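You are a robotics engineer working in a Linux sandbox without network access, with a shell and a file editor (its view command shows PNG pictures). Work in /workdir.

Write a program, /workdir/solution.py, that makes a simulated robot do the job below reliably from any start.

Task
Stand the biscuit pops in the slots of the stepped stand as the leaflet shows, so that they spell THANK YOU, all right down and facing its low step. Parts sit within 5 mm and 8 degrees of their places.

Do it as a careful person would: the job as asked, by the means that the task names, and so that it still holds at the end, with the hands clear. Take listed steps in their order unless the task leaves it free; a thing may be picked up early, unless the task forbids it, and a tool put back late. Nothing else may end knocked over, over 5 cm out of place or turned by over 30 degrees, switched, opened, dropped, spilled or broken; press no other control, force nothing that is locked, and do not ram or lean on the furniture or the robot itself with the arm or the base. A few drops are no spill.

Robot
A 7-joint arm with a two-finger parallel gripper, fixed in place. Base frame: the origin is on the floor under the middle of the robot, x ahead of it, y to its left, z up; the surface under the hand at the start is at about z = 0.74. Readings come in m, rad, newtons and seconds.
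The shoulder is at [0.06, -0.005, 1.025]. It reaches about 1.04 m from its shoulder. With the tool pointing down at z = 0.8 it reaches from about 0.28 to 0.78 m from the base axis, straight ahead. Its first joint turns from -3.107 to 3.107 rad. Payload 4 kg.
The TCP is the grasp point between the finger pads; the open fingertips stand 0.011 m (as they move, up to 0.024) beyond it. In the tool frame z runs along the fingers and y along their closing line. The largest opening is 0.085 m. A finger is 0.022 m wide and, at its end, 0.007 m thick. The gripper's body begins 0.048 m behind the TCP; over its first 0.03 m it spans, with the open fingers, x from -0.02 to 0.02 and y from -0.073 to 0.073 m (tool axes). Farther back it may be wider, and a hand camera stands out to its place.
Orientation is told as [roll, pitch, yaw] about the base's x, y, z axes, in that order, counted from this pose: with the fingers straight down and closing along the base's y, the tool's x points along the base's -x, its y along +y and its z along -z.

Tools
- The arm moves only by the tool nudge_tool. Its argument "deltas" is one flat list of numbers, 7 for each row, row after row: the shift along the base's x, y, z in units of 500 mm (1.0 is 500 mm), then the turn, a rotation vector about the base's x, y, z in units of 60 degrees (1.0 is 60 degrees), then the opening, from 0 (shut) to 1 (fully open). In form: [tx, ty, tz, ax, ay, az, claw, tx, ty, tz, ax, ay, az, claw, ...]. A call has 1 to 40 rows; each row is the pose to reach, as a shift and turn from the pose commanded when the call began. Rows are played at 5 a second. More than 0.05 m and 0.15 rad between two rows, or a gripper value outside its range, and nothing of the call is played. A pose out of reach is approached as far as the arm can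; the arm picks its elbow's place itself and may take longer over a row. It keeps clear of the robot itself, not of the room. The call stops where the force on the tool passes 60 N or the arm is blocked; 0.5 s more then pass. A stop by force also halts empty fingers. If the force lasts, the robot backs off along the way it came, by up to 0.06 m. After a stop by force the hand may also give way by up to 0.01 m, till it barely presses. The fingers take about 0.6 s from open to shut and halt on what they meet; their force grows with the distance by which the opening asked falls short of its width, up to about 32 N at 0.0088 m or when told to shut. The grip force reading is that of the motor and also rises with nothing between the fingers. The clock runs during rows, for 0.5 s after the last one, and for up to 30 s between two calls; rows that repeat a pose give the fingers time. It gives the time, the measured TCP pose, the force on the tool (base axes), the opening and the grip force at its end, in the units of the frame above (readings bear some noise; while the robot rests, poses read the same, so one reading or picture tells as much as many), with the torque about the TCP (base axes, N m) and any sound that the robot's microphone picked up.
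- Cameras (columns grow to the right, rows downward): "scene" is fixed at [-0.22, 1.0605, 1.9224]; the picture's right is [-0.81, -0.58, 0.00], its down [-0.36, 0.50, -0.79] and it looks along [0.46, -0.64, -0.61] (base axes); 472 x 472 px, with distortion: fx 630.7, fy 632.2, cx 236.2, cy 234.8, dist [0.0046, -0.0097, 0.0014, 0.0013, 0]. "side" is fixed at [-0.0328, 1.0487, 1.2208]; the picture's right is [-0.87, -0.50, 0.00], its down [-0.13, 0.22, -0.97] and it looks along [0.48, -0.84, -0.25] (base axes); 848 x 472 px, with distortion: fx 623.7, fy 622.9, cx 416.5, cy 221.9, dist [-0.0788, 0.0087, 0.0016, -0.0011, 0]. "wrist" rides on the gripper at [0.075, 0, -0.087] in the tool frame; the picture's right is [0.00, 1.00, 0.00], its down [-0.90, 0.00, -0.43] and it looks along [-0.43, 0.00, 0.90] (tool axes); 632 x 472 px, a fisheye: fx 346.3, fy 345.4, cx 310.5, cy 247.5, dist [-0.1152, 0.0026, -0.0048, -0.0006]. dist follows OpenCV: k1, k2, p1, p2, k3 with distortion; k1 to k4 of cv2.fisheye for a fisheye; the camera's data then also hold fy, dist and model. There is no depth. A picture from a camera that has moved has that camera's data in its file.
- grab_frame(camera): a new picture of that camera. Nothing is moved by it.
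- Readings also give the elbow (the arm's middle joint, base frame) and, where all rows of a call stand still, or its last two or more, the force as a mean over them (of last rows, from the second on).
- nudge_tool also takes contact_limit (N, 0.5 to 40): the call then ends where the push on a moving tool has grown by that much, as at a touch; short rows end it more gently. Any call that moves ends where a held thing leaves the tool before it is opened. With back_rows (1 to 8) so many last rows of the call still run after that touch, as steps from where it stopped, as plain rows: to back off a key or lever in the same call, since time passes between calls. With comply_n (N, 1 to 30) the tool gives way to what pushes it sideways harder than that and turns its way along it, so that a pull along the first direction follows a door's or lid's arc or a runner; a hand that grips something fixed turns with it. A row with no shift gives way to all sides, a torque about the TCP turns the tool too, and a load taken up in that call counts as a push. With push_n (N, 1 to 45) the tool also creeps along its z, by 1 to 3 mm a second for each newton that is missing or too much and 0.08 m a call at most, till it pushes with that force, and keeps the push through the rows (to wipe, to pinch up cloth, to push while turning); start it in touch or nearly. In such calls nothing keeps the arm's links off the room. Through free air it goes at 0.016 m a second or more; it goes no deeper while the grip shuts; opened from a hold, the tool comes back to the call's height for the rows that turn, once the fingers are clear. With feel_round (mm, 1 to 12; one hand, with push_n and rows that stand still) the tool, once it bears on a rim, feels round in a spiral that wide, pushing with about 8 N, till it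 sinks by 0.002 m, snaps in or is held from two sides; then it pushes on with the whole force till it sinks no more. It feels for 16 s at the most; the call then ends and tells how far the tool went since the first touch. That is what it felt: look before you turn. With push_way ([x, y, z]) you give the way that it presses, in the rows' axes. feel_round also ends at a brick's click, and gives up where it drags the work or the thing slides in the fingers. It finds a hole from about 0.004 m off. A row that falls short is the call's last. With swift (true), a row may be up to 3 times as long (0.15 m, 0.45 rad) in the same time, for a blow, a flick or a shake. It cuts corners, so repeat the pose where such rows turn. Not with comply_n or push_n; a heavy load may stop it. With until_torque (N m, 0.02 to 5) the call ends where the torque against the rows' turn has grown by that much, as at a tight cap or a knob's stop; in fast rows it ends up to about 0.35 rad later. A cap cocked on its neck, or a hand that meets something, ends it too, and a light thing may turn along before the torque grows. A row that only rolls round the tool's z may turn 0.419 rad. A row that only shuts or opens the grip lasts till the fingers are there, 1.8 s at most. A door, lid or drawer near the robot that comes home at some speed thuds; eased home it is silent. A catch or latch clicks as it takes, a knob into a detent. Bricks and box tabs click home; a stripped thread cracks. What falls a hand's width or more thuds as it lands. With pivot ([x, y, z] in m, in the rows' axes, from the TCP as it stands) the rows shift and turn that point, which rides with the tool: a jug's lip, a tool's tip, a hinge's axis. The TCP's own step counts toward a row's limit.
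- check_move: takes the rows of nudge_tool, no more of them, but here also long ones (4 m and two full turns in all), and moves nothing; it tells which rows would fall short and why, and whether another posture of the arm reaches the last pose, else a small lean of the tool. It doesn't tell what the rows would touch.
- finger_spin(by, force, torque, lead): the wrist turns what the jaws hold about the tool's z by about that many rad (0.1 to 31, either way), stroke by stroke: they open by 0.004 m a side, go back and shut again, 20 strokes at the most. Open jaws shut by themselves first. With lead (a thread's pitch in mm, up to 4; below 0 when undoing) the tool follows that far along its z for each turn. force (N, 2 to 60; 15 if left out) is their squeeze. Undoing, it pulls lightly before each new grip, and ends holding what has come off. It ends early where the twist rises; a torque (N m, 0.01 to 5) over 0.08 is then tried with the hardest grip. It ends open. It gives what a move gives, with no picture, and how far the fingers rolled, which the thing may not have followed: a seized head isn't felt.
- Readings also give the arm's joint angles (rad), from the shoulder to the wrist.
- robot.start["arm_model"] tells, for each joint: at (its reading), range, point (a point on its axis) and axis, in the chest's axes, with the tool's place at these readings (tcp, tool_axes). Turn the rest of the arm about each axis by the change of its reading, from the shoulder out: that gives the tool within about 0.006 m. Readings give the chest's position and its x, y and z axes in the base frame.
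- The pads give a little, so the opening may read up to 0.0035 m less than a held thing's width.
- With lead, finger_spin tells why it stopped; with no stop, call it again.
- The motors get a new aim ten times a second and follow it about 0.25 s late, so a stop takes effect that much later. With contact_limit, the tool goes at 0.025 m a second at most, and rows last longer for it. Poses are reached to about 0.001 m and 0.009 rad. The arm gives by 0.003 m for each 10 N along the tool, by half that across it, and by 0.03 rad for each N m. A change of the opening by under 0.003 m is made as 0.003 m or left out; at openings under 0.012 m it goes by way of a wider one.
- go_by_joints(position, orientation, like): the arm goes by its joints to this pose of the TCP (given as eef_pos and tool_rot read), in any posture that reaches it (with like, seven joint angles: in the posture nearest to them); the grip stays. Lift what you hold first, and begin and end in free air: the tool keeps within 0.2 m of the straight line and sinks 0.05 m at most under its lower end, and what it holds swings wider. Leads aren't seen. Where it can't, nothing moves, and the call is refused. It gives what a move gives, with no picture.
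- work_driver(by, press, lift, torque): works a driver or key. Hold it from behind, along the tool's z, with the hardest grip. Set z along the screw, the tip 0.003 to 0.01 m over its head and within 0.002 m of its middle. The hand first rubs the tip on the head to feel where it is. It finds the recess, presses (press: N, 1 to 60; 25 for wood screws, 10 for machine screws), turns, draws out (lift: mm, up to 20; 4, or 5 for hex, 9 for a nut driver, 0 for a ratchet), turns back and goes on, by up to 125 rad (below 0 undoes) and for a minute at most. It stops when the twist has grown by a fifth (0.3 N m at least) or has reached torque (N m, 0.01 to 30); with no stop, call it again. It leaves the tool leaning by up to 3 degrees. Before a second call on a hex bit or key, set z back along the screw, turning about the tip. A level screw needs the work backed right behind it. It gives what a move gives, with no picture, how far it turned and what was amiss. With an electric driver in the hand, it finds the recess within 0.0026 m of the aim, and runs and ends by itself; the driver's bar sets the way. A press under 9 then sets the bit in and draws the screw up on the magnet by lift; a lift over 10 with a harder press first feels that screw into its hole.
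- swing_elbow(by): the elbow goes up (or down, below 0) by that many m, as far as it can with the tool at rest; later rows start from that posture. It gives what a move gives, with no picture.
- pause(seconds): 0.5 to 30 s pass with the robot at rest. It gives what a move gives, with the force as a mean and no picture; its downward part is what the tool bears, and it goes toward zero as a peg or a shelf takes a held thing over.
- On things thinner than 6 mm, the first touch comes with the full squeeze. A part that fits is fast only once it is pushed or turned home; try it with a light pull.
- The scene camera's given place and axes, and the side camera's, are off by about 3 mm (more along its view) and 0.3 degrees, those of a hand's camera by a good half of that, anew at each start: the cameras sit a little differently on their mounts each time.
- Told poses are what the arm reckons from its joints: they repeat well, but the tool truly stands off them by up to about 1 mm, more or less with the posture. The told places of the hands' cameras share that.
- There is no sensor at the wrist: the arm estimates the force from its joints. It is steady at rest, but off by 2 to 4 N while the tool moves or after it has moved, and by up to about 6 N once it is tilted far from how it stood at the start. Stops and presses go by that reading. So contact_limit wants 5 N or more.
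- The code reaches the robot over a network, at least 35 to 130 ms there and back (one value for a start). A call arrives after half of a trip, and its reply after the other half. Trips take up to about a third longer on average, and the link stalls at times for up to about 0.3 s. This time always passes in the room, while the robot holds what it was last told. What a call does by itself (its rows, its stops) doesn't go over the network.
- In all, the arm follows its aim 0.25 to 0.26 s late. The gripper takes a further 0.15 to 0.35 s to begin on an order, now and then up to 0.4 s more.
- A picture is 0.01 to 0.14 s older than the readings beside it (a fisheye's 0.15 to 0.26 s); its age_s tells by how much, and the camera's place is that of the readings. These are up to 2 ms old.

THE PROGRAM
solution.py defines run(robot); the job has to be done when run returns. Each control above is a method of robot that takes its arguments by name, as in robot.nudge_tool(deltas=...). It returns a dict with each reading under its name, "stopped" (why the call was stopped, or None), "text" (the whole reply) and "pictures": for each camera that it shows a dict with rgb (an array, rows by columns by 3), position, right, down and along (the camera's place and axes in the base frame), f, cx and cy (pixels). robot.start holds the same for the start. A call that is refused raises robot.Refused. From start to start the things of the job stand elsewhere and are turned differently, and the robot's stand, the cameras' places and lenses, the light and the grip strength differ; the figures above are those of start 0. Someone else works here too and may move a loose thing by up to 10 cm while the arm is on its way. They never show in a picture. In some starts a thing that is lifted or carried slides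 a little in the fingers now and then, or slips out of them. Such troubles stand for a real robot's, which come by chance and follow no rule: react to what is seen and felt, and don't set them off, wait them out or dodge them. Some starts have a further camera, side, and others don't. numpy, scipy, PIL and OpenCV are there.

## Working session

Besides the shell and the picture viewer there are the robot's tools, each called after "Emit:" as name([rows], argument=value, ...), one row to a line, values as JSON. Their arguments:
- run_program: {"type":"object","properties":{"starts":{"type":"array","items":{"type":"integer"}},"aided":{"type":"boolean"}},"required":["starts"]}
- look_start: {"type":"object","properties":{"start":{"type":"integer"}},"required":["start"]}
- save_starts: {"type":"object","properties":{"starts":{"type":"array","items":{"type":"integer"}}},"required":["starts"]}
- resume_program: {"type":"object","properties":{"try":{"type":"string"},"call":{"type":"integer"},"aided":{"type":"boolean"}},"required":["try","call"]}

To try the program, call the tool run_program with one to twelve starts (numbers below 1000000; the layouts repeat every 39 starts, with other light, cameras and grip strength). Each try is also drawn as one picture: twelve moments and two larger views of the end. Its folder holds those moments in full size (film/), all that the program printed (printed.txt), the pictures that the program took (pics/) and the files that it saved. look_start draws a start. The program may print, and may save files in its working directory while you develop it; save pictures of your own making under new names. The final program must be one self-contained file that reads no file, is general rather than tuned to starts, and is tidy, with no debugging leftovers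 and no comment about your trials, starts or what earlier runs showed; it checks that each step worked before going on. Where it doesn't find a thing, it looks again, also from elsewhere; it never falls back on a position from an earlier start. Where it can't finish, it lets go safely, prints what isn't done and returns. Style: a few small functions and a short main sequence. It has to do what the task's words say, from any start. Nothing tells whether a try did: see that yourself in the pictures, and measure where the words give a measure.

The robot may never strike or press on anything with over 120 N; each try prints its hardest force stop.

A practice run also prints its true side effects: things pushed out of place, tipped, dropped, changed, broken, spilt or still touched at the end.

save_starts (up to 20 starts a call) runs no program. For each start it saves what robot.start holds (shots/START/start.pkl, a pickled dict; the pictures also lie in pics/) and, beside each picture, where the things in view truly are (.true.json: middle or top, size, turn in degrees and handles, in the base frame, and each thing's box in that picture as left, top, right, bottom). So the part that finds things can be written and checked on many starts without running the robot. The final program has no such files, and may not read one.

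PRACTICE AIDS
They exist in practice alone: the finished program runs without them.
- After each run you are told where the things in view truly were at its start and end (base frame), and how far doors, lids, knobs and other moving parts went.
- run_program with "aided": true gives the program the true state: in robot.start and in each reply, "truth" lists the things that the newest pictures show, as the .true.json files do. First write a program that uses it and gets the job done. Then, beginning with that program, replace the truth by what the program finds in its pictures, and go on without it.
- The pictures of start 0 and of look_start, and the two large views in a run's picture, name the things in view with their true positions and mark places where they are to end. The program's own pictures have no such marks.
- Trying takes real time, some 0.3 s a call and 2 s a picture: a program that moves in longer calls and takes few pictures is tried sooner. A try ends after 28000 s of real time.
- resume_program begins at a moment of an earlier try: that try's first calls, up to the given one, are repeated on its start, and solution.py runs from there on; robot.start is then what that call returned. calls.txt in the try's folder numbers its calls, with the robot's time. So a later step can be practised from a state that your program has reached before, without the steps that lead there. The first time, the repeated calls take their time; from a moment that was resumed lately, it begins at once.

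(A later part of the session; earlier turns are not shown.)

Emit:
run_program(starts=[13,3,4,26], aided=true)

```text
start 13: the program ran to its end; ended at 478 s after 263 calls; force stops 0; side effects: none; picture: runs/010_start13/film.png
truly, at the start (base frame, m): stepped stand middle [0.564, -0.101, 0.795], turned -87.0 degrees; teddy biscuit pop middle [0.624, 0.206, 0.794], turned -91.0 degrees; flower biscuit pop middle [0.652, -0.467, 0.793], turned -90.0 degrees; teddy biscuit pop middle [0.576, -0.38, 0.794], turned -90.0 degrees; letter t biscuit pop middle [0.546, 0.179, 0.794], turned -91.0 degrees; letter h biscuit pop middle [0.62, 0.09, 0.794], turned -91.0 degrees; letter a biscuit pop middle [0.651, -0.351, 0.794], turned -90.0 degrees; letter n biscuit pop middle [0.575, -0.438, 0.794], turned -90.0 degrees; letter k biscuit pop middle [0.624, 0.264, 0.794], turned -91.0 degrees; heart biscuit pop middle [0.548, 0.237, 0.793], turned -91.0 degrees; letter y biscuit pop middle [0.575, -0.322, 0.794], turned -90.0 degrees; letter o biscuit pop middle [0.622, 0.148, 0.794], turned -91.0 degrees; letter u biscuit pop middle [0.545, 0.121, 0.794], turned -91.0 degrees; heart biscuit pop middle [0.652, -0.409, 0.793], turned -90.0 degrees; drying block middle [0.588, 0.178, 0.754], turned -91.0 degrees
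truly, at the end (base frame, m): stepped stand middle [0.564, -0.101, 0.795], turned -87.0 degrees; teddy biscuit pop middle [0.615, -0.178, 0.876], turned -87.0 degrees; flower biscuit pop middle [0.612, -0.097, 0.875], turned -87.0 degrees; teddy biscuit pop middle [0.609, -0.02, 0.876], turned -87.0 degrees; letter t biscuit pop middle [0.556, 0.007, 0.836], turned -87.0 degrees; letter h biscuit pop middle [0.561, -0.046, 0.836], turned -87.0 degrees; letter a biscuit pop middle [0.561, -0.102, 0.836], turned -87.0 degrees; letter n biscuit pop middle [0.565, -0.153, 0.836], turned -87.0 degrees; letter k biscuit pop middle [0.566, -0.209, 0.836], turned -87.0 degrees; heart biscuit pop middle [0.517, -0.212, 0.795], turned -87.0 degrees; letter y biscuit pop middle [0.508, -0.047, 0.796], turned -88.0 degrees; letter o biscuit pop middle [0.511, -0.105, 0.796], turned -87.0 degrees; letter u biscuit pop middle [0.513, -0.158, 0.796], turned -88.0 degrees; heart biscuit pop middle [0.508, 0.007, 0.795], turned -88.0 degrees; drying block middle [0.588, 0.178, 0.754], turned -91.0 degrees
[470s] All pops stand in their slots.

start 3: the program ran to its end; ended at 754 s after 407 calls; force stops 0; side effects: none; picture: runs/010_start3/film.png
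truly, at the start (base frame, m): stepped stand middle [0.676, -0.063, 0.795], turned -98.0 degrees; teddy biscuit pop middle [0.703, 0.267, 0.794], turned -94.0 degrees; flower biscuit pop middle [0.702, -0.417, 0.793], turned -90.0 degrees; teddy biscuit pop middle [0.626, -0.33, 0.794], turned -90.0 degrees; letter t biscuit pop middle [0.624, 0.244, 0.794], turned -94.0 degrees; letter h biscuit pop middle [0.694, 0.152, 0.794], turned -94.0 degrees; letter a biscuit pop middle [0.701, -0.301, 0.794], turned -90.0 degrees; letter n biscuit pop middle [0.625, -0.388, 0.794], turned -90.0 degrees; letter k biscuit pop middle [0.706, 0.325, 0.794], turned -94.0 degrees; heart biscuit pop middle [0.629, 0.302, 0.793], turned -94.0 degrees; letter y biscuit pop middle [0.625, -0.272, 0.794], turned -90.0 degrees; letter o biscuit pop middle [0.698, 0.21, 0.794], turned -94.0 degrees; letter u biscuit pop middle [0.62, 0.186, 0.794], turned -94.0 degrees; heart biscuit pop middle [0.702, -0.359, 0.793], turned -90.0 degrees; drying block middle [0.666, 0.241, 0.754], turned -94.0 degrees
truly, at the end (base frame, m): stepped stand middle [0.68, -0.062, 0.795], turned -100.0 degrees; teddy biscuit pop middle [0.712, -0.149, 0.876], turned -100.0 degrees; flower biscuit pop middle [0.726, -0.07, 0.875], turned -100.0 degrees; teddy biscuit pop middle [0.743, 0.009, 0.876], turned -100.0 degrees; letter t biscuit pop middle [0.694, 0.045, 0.836], turned -100.0 degrees; letter h biscuit pop middle [0.685, -0.008, 0.836], turned -100.0 degrees; letter a biscuit pop middle [0.676, -0.061, 0.836], turned -100.0 degrees; letter n biscuit pop middle [0.667, -0.115, 0.836], turned -100.0 degrees; letter k biscuit pop middle [0.658, -0.168, 0.836], turned -100.0 degrees; heart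 biscuit pop middle [0.609, -0.16, 0.795], turned -100.0 degrees; letter y biscuit pop middle [0.636, 0.001, 0.796], turned -100.0 degrees; letter o biscuit pop middle [0.627, -0.053, 0.796], turned -100.0 degrees; letter u biscuit pop middle [0.618, -0.107, 0.796], turned -100.0 degrees; heart biscuit pop middle [0.646, 0.056, 0.795], turned -100.0 degrees
[143s] teddy: the stick does not go into its slot
[228s] teddy: the stick does not go into its slot
[313s] teddy: the stick does not go into its slot
[748s] All pops stand in their slots.

start 4: the program ran to its end; ended at 2456 s after 935 calls; force stops 0; side effects: pp k7 on the floor; picture: runs/010_start4/film.png
truly, at the start (base frame, m): stepped stand middle [0.601, 0.098, 0.795], turned -95.0 degrees; teddy biscuit pop middle [0.631, 0.42, 0.794], turned -89.0 degrees; flower biscuit pop middle [0.652, -0.267, 0.793], turned -90.0 degrees; teddy biscuit pop middle [0.575, -0.18, 0.794], turned -90.0 degrees; letter t biscuit pop middle [0.554, 0.389, 0.794], turned -89.0 degrees; letter h biscuit pop middle [0.632, 0.304, 0.794], turned -89.0 degrees; letter a biscuit pop middle [0.651, -0.151, 0.794], turned -90.0 degrees; letter n biscuit pop middle [0.575, -0.238, 0.794], turned -90.0 degrees; letter k biscuit pop middle [0.629, 0.478, 0.794], turned -89.0 degrees; heart biscuit pop middle [0.555, 0.447, 0.793], turned -89.0 degrees; letter y biscuit pop middle [0.575, -0.122, 0.794], turned -90.0 degrees; letter o biscuit pop middle [0.631, 0.362, 0.794], turned -89.0 degrees; letter u biscuit pop middle [0.555, 0.331, 0.794], turned -89.0 degrees; heart biscuit pop middle [0.651, -0.209, 0.793], turned -90.0 degrees; waiting block middle [0.616, -0.195, 0.754], turned -90.0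 degrees
truly, at the end (base frame, m): stepped stand middle [0.602, 0.099, 0.795], turned -96.0 degrees; teddy biscuit pop middle [0.64, 0.014, 0.876], turned -96.0 degrees; flower biscuit pop middle [0.729, 0.141, 0.745], turned -171.0 degrees; teddy biscuit pop middle [0.659, 0.173, 0.876], turned -96.0 degrees; letter t biscuit pop middle [0.61, 0.207, 0.836], turned -96.0 degrees; letter h biscuit pop middle [0.604, 0.153, 0.836], turned -96.0 degrees; letter a biscuit pop middle [0.601, 0.101, 0.836], turned -96.0 degrees; letter n biscuit pop middle [0.594, 0.047, 0.836], turned -96.0 degrees; letter k biscuit pop middle [0.372, 0.865, 0.006], turned -52.0 degrees; heart biscuit pop middle [0.562, 0.211, 0.795], turned -96.0 degrees; letter y biscuit pop middle [0.555, 0.159, 0.796], turned -96.0 degrees; letter o biscuit pop middle [0.549, 0.107, 0.796], turned -96.0 degrees; letter u biscuit pop middle [0.543, 0.05, 0.796], turned -96.0 degrees; heart biscuit pop middle [0.539, -0.002, 0.795], turned -96.0 degrees; waiting block middle [0.618, -0.195, 0.754], turned -92.0 degrees
[135s] teddy: the stick does not go into its slot
[217s] teddy: the stick does not go into its slot
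[305s] teddy: the stick does not go into its slot
[407s] teddy: the stick does not go into its slot
[740s] teddy: no teddy pop is in sight
[995s] teddy: no teddy pop is in sight
[1062s] H: something is in the fingers' way
[1409s] K: no K pop is in sight
[1672s] K: no K pop is in sight
[1939s] K: no K pop is in sight
[2198s] K: no K pop is in sight
[2448s] Not in place: teddy, flower, teddy, K

start 26: the program ran to its end; ended at 799 s after 428 calls; force stops 0; side effects: none; picture: runs/010_start26/film.png
truly, at the start (base frame, m): stepped stand middle [0.592, 0.047, 0.795], turned -90.0 degrees; teddy biscuit pop middle [0.651, 0.357, 0.794], turned -91.0 degrees; flower biscuit pop middle [0.638, -0.313, 0.793], turned -81.0 degrees; teddy biscuit pop middle [0.549, -0.24, 0.794], turned -81.0 degrees; letter t biscuit pop middle [0.574, 0.328, 0.794], turned -91.0 degrees; letter h biscuit pop middle [0.649, 0.241, 0.794], turned -91.0 degrees; letter a biscuit pop middle [0.619, -0.199, 0.794], turned -81.0 degrees; letter n biscuit pop middle [0.558, -0.297, 0.794], turned -81.0 degrees; letter k biscuit pop middle [0.651, 0.415, 0.794], turned -91.0 degrees; heart biscuit pop middle [0.576, 0.386, 0.793], turned -91.0 degrees; letter y biscuit pop middle [0.539, -0.183, 0.794], turned -81.0 degrees; letter o biscuit pop middle [0.65, 0.299, 0.794], turned -91.0 degrees; letter u biscuit pop middle [0.574, 0.27, 0.794], turned -91.0 degrees; heart biscuit pop middle [0.629, -0.256, 0.793], turned -81.0 degrees; waiting block middle [0.592, -0.247, 0.754], turned -81.0 degrees; pop display leaflet middle [0.836, 0.075, 0.873], turned -91.0 degrees
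truly, at the end (base frame, m): stepped stand middle [0.599, 0.05, 0.795], turned -93.0 degrees; teddy biscuit pop middle [0.642, -0.032, 0.876], turned -91.0 degrees; flower biscuit pop middle [0.647, 0.049, 0.875], turned -90.0 degrees; teddy biscuit pop middle [0.65, 0.128, 0.876], turned -93.0 degrees; letter t biscuit pop middle [0.601, 0.158, 0.836], turned -93.0 degrees; letter h biscuit pop middle [0.601, 0.106, 0.836], turned -93.0 degrees; letter a biscuit pop middle [0.595, 0.05, 0.836], turned -93.0 degrees; letter n biscuit pop middle [0.594, -0.001, 0.836], turned -93.0 degrees; letter k biscuit pop middle [0.592, -0.055, 0.836], turned -93.0 degrees; heart biscuit pop middle [0.54, -0.055, 0.795], turned -94.0 degrees; letter y biscuit pop middle [0.548, 0.109, 0.796], turned -93.0 degrees; letter o biscuit pop middle [0.545, 0.054, 0.796], turned -93.0 degrees; letter u biscuit pop middle [0.542, 0.002, 0.796], turned -93.0 degrees; heart biscuit pop middle [0.553, 0.162, 0.795], turned -93.0 degrees; waiting block middle [0.592, -0.247, 0.754], turned -81.0 degrees
[145s] teddy: the stick does not go into its slot
[230s] teddy: the stick does not go into its slot
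[316s] teddy: the stick does not go into its slot
[792s] Not in place: teddy
```

```bash
cd /workdir; grep -n "" runs/010_start3/out.txt | sed -n '1,110p' | cut -c1-210
```

```text
1:  #1 t12.0 joints [0.4199, -0.0002, 1.0799] None
2:  #2 t13.6 go 5 p [0.4001, 0.0007, 1.0805] F [1.0, -0.6, 0.6] o 0.0221 0.0 j [-0.12, -0.14, -0.1, 1.91, -0.01, 1.07, -1.56]  
3:  #3 PIC 0 find_stand prepare
4:STAND 0.8 [ 0.6789 -0.0642  0.     -0.1445] ([0.676, -0.063, 0.795], -8.0)
5:  #4 t17.2 go 12 p [0.5603, -0.0466, 0.953] F [-0.7, -0.5, 0.9] o 0.0221 0.1 j [-0.11, 0.54, -0.03, 1.44, 0.02, 1.17, -1.63]  
6:  #5 PIC 1 look_from prepare
7:  #6 t21.8 go 20 p [0.5605, -0.0469, 0.9556] F [0.0, 1.0, -0.9] o 0.0221 0.1 j [-0.46, 0.61, -0.61, 1.43, 0.36, 1.22, 0.44]  
8:  #7 t24.4 go 10 p [0.5601, -0.0466, 0.9532] F [0.5, -0.8, 1.6] o 0.0221 0.0 j [-0.55, 0.66, -0.8, 1.43, 0.48, 1.25, 1.14]  
9:  #8 PIC 2 look_from prepare
10:  #9 t28.1 go 15 p [0.44, -0.3521, 0.9778] F [-0.1, 0.6, -0.4] o 0.0221 0.0 j [-1.21, 0.7, -0.87, 1.31, 0.52, 1.36, 1.92]  
11:  #10 PIC 3 look_from prepare
12:POPS (0.12, 0.16) heart:0.71(heart,[-0.3 -0.7],-1,tilt2) Y:0.63(y,[-1.2 -0.7],0,tilt2) A:0.71(a,[-1.2 -0.6],-1,tilt2) flower:0.59(flower,[ 0.7 -1.1],5,tilt2) N:0.73(n,[-1.4 -0.5],0,tilt2) teddy:0.49(teddy,[-
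13:  #11 t35.4 go 20 p [0.44, 0.0835, 0.9776] F [-0.3, -1.0, 1.2] o 0.0221 0.1 j [-0.18, 0.31, -0.52, 1.77, 0.17, 1.11, -1.17]  
14:  #12 t37.9 go 10 p [0.4401, 0.228, 0.9781] F [0.2, -0.6, 0.0] o 0.0221 0.1 j [0.29, 0.41, -0.36, 1.6, 0.16, 1.16, -2.25]  
15:  #13 PIC 4 look_from prepare
16:POPS (0.12, 0.16) H:0.75(h,[-1.2 -0.4],0,tilt2) heart:0.70(heart,[-0.8 -0.5],2,tilt2) T:0.70(t,[-1.4 -0.4],0,tilt2) K:0.66(k,[-2.3 -0.7],4,tilt2) O:0.56(o,[-1.8 -0.3],0,tilt2) U:0.63(u,[-1.5 -0.7],2,tilt2) t
17:  #14 t45.0 go 20 p [0.4976, -0.1898, 0.9602] F [0.0, 0.7, -0.2] o 0.0221 0.1 j [-0.9, 0.6, -0.8, 1.51, 0.44, 1.22, 0.82]  
18:  #15 t47.8 go 11 p [0.517, -0.3292, 0.8828] F [0.6, 0.0, 0.4] o 0.0221 0.2 j [-1.06, 0.92, -0.91, 1.29, 0.71, 1.26, 1.71]  
19:  #16 PIC 5 look_from find_standing
20:POPS (0.012, 0.012) teddy:0.57(teddy,[-0.6 -0.4],-1,tilt2)
21:GRIP 1 2.0
22:  #17 t52.5 go 20 p [0.5171, -0.3284, 0.955] F [-0.8, -0.4, 0.8] o 0.0221 0.1 j [-0.84, 0.72, -0.42, 1.16, 0.26, 1.33, -0.21]  
23:  #18 t56.0 go 15 p [0.6267, -0.3304, 0.8826] F [0.0, 0.2, -0.2] o 0.0221 0.0 j [-0.6, 1.0, -0.19, 0.77, 0.13, 1.39, -1.11]  
24:  #19 t58.1 feel 8 p [0.6264, -0.3302, 0.8476] F [0.5, -0.9, 1.1] o 0.0221 0.0 j [-0.6, 1.03, -0.18, 0.82, 0.13, 1.31, -1.11]  
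25:FEEL transfer 0.0
26:  #20 t59.5 fingers 3 p [0.6267, -0.3301, 0.8485] F [1.0, -1.0, 0.7] o 0.0087 22.6 j [-0.6, 1.03, -0.18, 0.82, 0.13, 1.31, -1.11]  
27:  #21 t60.6 go 3 p [0.6265, -0.3301, 0.8837] F [0.3, 1.2, -2.2] o 0.0087 22.6 j [-0.6, 1.0, -0.18, 0.77, 0.12, 1.39, -1.1]  
28:  #22 t61.8 go 3 p [0.5963, -0.3302, 0.955] F [0.9, -1.6, 0.3] o 0.0087 22.4 j [-0.63, 0.88, -0.18, 0.79, 0.11, 1.49, -1.08]  
29:  #23 t65.5 go 16 p [0.5686, 0.0331, 0.9551] F [-0.5, -2.1, 0.5] o 0.0087 22.6 j [-0.1, 0.56, -0.23, 1.42, 0.09, 1.17, -1.84]  
30:  #24 PIC 6 look_from find_slot
31:STAND 0.55 [ 0.6762 -0.0605  0.     -0.1388] ([0.676, -0.063, 0.795], -8.0)
32:RIM 0.41 [-0.1 -0.1  0. ]
33:  #25 t67.7 go 6 p [0.722, 0.0111, 0.9699] F [-0.4, -0.5, -0.5] o 0.0087 21.8 j [-0.05, 0.98, -0.19, 0.54, 0.13, 1.63, -1.76]  
34:  #26 PIC 7 insert transfer
35:TIP 0.5 [ 0.5 -0.1  0. ] slide 1.0 0 [ 0.1 -0.8 48. ]
36:  #27 t68.7 go 2 p [0.736, 0.009, 0.9705] F [-0.1, -0.5, -0.4] o 0.0087 23.1 j [-0.04, 1.06, -0.18, 0.37, 0.13, 1.71, -1.75]  
37:  #28 t73.2 feel 20 p [0.7361, 0.0091, 0.9314] F [0.0, -0.6, 1.4] o 0.0087 22.2 j [-0.05, 1.04, -0.18, 0.54, 0.12, 1.57, -1.76]  
38:FEEL insert 0.0
39:  #29 t74.8 fingers 3 p [0.7362, 0.0091, 0.9314] F [0.1, -0.5, 1.4] o 0.0179 0.1 j [-0.05, 1.04, -0.18, 0.54, 0.12, 1.57, -1.76]  
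40:  #30 t76.7 go 6 p [0.6274, 0.0251, 0.9649] F [1.0, -1.4, -0.4] o 0.0179 0.2 j [-0.07, 0.69, -0.22, 1.14, 0.15, 1.33, -1.85]  
41:  #31 PIC 8 is_set fill
42:POPS (0.006, 0.003)
43:  #32 t79.1 go 9 p [0.6283, 0.0253, 0.965] F [-1.4, 0.0, 0.5] o 0.0179 0.1 j [-0.06, 0.69, -0.2, 1.14, 0.13, 1.33, -1.84]  
44:  #33 PIC 9 look_from <genexpr>
45:POPS (0.006, 0.003)
46:  #34 t83.8 go 20 p [0.5688, 0.0339, 0.9653] F [-0.5, -0.6, -0.7] o 0.0179 0.0 j [-0.37, 0.66, -0.78, 1.38, 0.47, 1.28, 0.08]  
47:  #35 t86.7 go 12 p [0.6276, 0.0252, 0.9654] F [-1.1, -0.8, -0.7] o 0.0179 0.0 j [-0.37, 0.85, -0.94, 1.13, 0.66, 1.45, 0.96]  
48:  #36 PIC 10 look_from <genexpr>
49:POPS (0.006, 0.003)
50:  #37 PIC 11 is_set fill
51:POPS (0.006, 0.003)
52:  #38 t91.5 go 20 p [0.5686, 0.0338, 0.9659] F [0.2, -0.8, -0.3] o 0.0179 0.0 j [-0.2, 0.58, -0.45, 1.38, 0.26, 1.24, -1.07]  
53:  #39 t94.4 go 12 p [0.6274, 0.0253, 0.965] F [-1.3, 1.9, -1.3] o 0.0179 0.0 j [-0.06, 0.69, -0.21, 1.14, 0.14, 1.33, -1.84]  
54:  #40 PIC 12 look_from <genexpr>
55:POPS (0.006, 0.003)
56:  #41 t99.0 go 20 p [0.5688, 0.0338, 0.9653] F [-0.7, 0.4, 0.4] o 0.0179 0.0 j [-0.37, 0.66, -0.78, 1.38, 0.47, 1.29, 0.08]  
57:  #42 t102.0 go 12 p [0.628, 0.0252, 0.9652] F [-0.3, -0.4, 0.4] o 0.0179 0.1 j [-0.37, 0.85, -0.95, 1.12, 0.66, 1.46, 0.97]  
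58:  #43 PIC 13 look_from <genexpr>
59:POPS (0.006, 0.003)
60:  #44 t106.6 go 20 p [0.5877, 0.2067, 0.9571] F [0.0, -1.6, -0.5] o 0.0179 0.0 j [0.17, 0.72, -0.41, 1.16, 0.28, 1.32, -1.34]  
61:  #45 t109.4 go 11 p [0.5942, 0.2684, 0.8829] F [0.5, -0.4, -0.3] o 0.0179 0.1 j [0.36, 0.84, -0.22, 1.13, 0.17, 1.19, -2.14]  
62:  #46 PIC 14 look_from find_standing
63:POPS (0.012, 0.012) teddy:0.58(teddy,[-0.1 -0.7],2,tilt2)
64:GRIP 1 2.0
65:  #47 t111.4 go 6 p [0.7034, 0.2668, 0.8827] F [-0.6, 0.4, -0.2] o 0.0221 0.1 j [0.34, 1.13, -0.18, 0.5, 0.14, 1.51, -2.02]  
66:  #48 t113.5 feel 8 p [0.703, 0.2666, 0.8475] F [0.4, 0.0, 1.6] o 0.0221 0.1 j [0.34, 1.14, -0.18, 0.58, 0.13, 1.42, -2.03]  
67:FEEL transfer 0.0
68:  #49 t115.2 fingers 3 p [0.7033, 0.2667, 0.8486] F [0.6, 0.4, 1.0] o 0.0092 9.4 j [0.34, 1.14, -0.18, 0.57, 0.13, 1.42, -2.03]  
69:  #50 t116.4 fingers 3 p [0.7036, 0.2664, 0.8486] F [1.2, -0.1, 2.7] o 0.0092 13.4 j [0.33, 1.15, -0.18, 0.56, 0.13, 1.43, -2.02]  
70:  #51 t117.5 fingers 3 p [0.7033, 0.2667, 0.8485] F [2.0, -0.8, 3.0] o 0.0087 16.1 j [0.34, 1.14, -0.18, 0.57, 0.13, 1.42, -2.03]  
71:  #52 t118.7 go 3 p [0.7022, 0.2668, 0.8829] F [-0.7, 0.4, -0.3] o 0.0087 16.3 j [0.34, 1.13, -0.17, 0.5, 0.12, 1.51, -2.02]  
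72:  #53 t119.8 go 3 p [0.6727, 0.2681, 0.9554] F [1.5, -0.1, -0.9] o 0.0087 15.8 j [0.34, 1.0, -0.22, 0.55, 0.15, 1.59, -2.05]  
73:  #54 t123.2 go 14 p [0.5686, 0.0329, 0.955] F [-0.6, -0.4, 0.1] o 0.0087 16.6 j [-0.1, 0.56, -0.23, 1.41, 0.1, 1.18, -1.85]  
74:  #55 PIC 15 look_from find_slot
75:STAND 0.55 [ 0.6766 -0.0594  0.     -0.1388] ([0.676, -0.063, 0.795], -8.0)
76:RIM 0.47 [ 0.6 -0.   0. ]
77:  #56 t125.4 go 6 p [0.7224, 0.0102, 0.9701] F [-1.3, 0.5, -1.1] o 0.0087 17.0 j [-0.04, 0.98, -0.16, 0.54, 0.1, 1.63, -1.75]  
78:  #57 PIC 16 insert transfer
79:TIP 0.51 [ 1.2 -0.2  0. ] slide 1.0 0 [ 0.4 -0.7 48. ]
80:  #58 t126.4 go 2 p [0.7347, 0.0094, 0.9702] F [-4.1, 0.6, 0.5] o 0.0087 16.7 j [-0.03, 1.06, -0.15, 0.37, 0.1, 1.72, -1.74]  
81:  #59 t129.5 feel 20 p [0.7342, 0.0097, 0.9529] F [-2.9, 0.6, 1.3] o 0.0087 15.8 j [-0.03, 1.05, -0.15, 0.44, 0.1, 1.66, -1.74] stopped in row 13: the force on the tool changed by as much as was asked; the c
82:FEEL insert 21.9
83:  #60 t130.4 go 2 p [0.7365, 0.0092, 0.9687] F [-1.5, 0.4, -1.9] o 0.0092 15.7 j [-0.03, 1.04, -0.15, 0.4, 0.1, 1.69, -1.75]  
84:  #61 t131.6 go 3 p [0.7243, 0.0094, 0.9695] F [1.9, -0.6, -0.5] o 0.0087 16.1 j [-0.04, 0.97, -0.15, 0.56, 0.1, 1.6, -1.76]  
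85:  #62 PIC 17 insert transfer
86:TIP 0.47 [ 3.4 -1.2  0. ] slide 1.0 0 [ 2.5 -1.4 47. ]
87:  #63 t132.6 go 2 p [0.7347, 0.0096, 0.9691] F [-2.2, 0.0, 1.3] o 0.0087 16.1 j [-0.03, 1.03, -0.15, 0.43, 0.09, 1.67, -1.75]  
88:  #64 t135.7 feel 20 p [0.735, 0.0092, 0.9527] F [-2.3, -0.2, 0.7] o 0.0087 16.3 j [-0.04, 1.02, -0.15, 0.5, 0.09, 1.61, -1.75] stopped in row 13: the force on the tool changed by as much as was asked; the c
89:FEEL insert 21.7
90:  #65 t136.6 go 2 p [0.7349, 0.0094, 0.9696] F [-0.8, -1.0, -1.7] o 0.0087 16.3 j [-0.03, 1.03, -0.14, 0.43, 0.09, 1.68, -1.74]  
91:  #66 t137.8 go 3 p [0.7241, 0.0102, 0.97] F [0.4, 0.2, -2.0] o 0.0087 15.5 j [-0.04, 0.97, -0.15, 0.55, 0.09, 1.61, -1.75]  
92:  #67 PIC 18 insert transfer
93:TIP 0.47 [ 2.7 -0.8  0. ] slide 1.0 0 [ 1.4 -0.5 47. ]
94:  #68 t138.8 go 2 p [0.7355, 0.0095, 0.9695] F [-3.3, 0.4, 0.9] o 0.0087 15.9 j [-0.03, 1.04, -0.14, 0.4, 0.09, 1.69, -1.74]  
95:  #69 t141.9 feel 20 p [0.7346, 0.009, 0.9529] F [-1.9, 0.8, 1.6] o 0.0087 15.9 j [-0.04, 1.02, -0.14, 0.49, 0.09, 1.62, -1.74] stopped in row 13: the force on the tool changed by as much as was asked; the c
96:FEEL insert 21.9
97:  #70 t143.0 go 2 p [0.7353, 0.0094, 0.9695] F [-0.5, 1.0, -1.0] o 0.0087 16.2 j [-0.03, 1.04, -0.13, 0.4, 0.08, 1.7, -1.75]  
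98:PRINT teddy: the stick does not go into its slot
99:  #71 t144.2 fingers 3 p [0.7352, 0.0094, 0.97] F [-0.5, 0.9, -0.9] o 0.0087 16.3 j [-0.03, 1.04, -0.13, 0.4, 0.08, 1.7, -1.75]  
100:  #72 t145.4 withdraw 3 p [0.736, 0.0094, 1.0045] F [-0.5, -0.4, -0.1] o 0.0087 16.1 j [-0.01, 1.12, -0.12, 0.1, 0.08, 1.91, -1.73]  
101:  #73 t150.6 put_down 20 p [0.7042, 0.2666, 0.8827] F [0.1, 0.5, -0.3] o 0.0087 15.6 j [0.34, 1.12, -0.16, 0.52, 0.11, 1.49, -2.02]  
102:  #74 t151.3 put_down 1 p [0.704, 0.2669, 0.8825] F [0.0, 0.4, 0.1] o 0.0087 16.2 j [0.34, 1.12, -0.16, 0.52, 0.11, 1.49, -2.02]  
103:  #75 t155.4 feel 18 p [0.7037, 0.2667, 0.8491] F [0.3, 0.2, 1.6] o 0.0087 16.5 j [0.34, 1.13, -0.16, 0.59, 0.11, 1.4, -2.02]  
104:FEEL put_down 0.0
105:  #76 t157.0 fingers 3 p [0.7036, 0.2666, 0.8479] F [0.0, 0.1, 0.4] o 0.0221 0.0 j [0.34, 1.13, -0.16, 0.59, 0.11, 1.4, -2.02]  
106:  #77 t158.1 put_down 3 p [0.7043, 0.267, 0.8832] F [0.6, 0.4, 0.6] o 0.0221 0.2 j [0.34, 1.12, -0.15, 0.52, 0.1, 1.49, -2.02]  
107:  #78 t162.3 withdraw 18 p [0.4208, 0.0006, 1.0796] F [-0.4, 0.2, 0.3] o 0.0221 0.1 j [-0.11, 0.12, -0.12, 1.62, 0.01, 1.4, -1.59]  
108:  #79 t163.2 joints [0.4208, -0.0004, 1.081] None
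109:  #80 PIC 19 is_set fill
110:POPS (0.006, 0.003)
```

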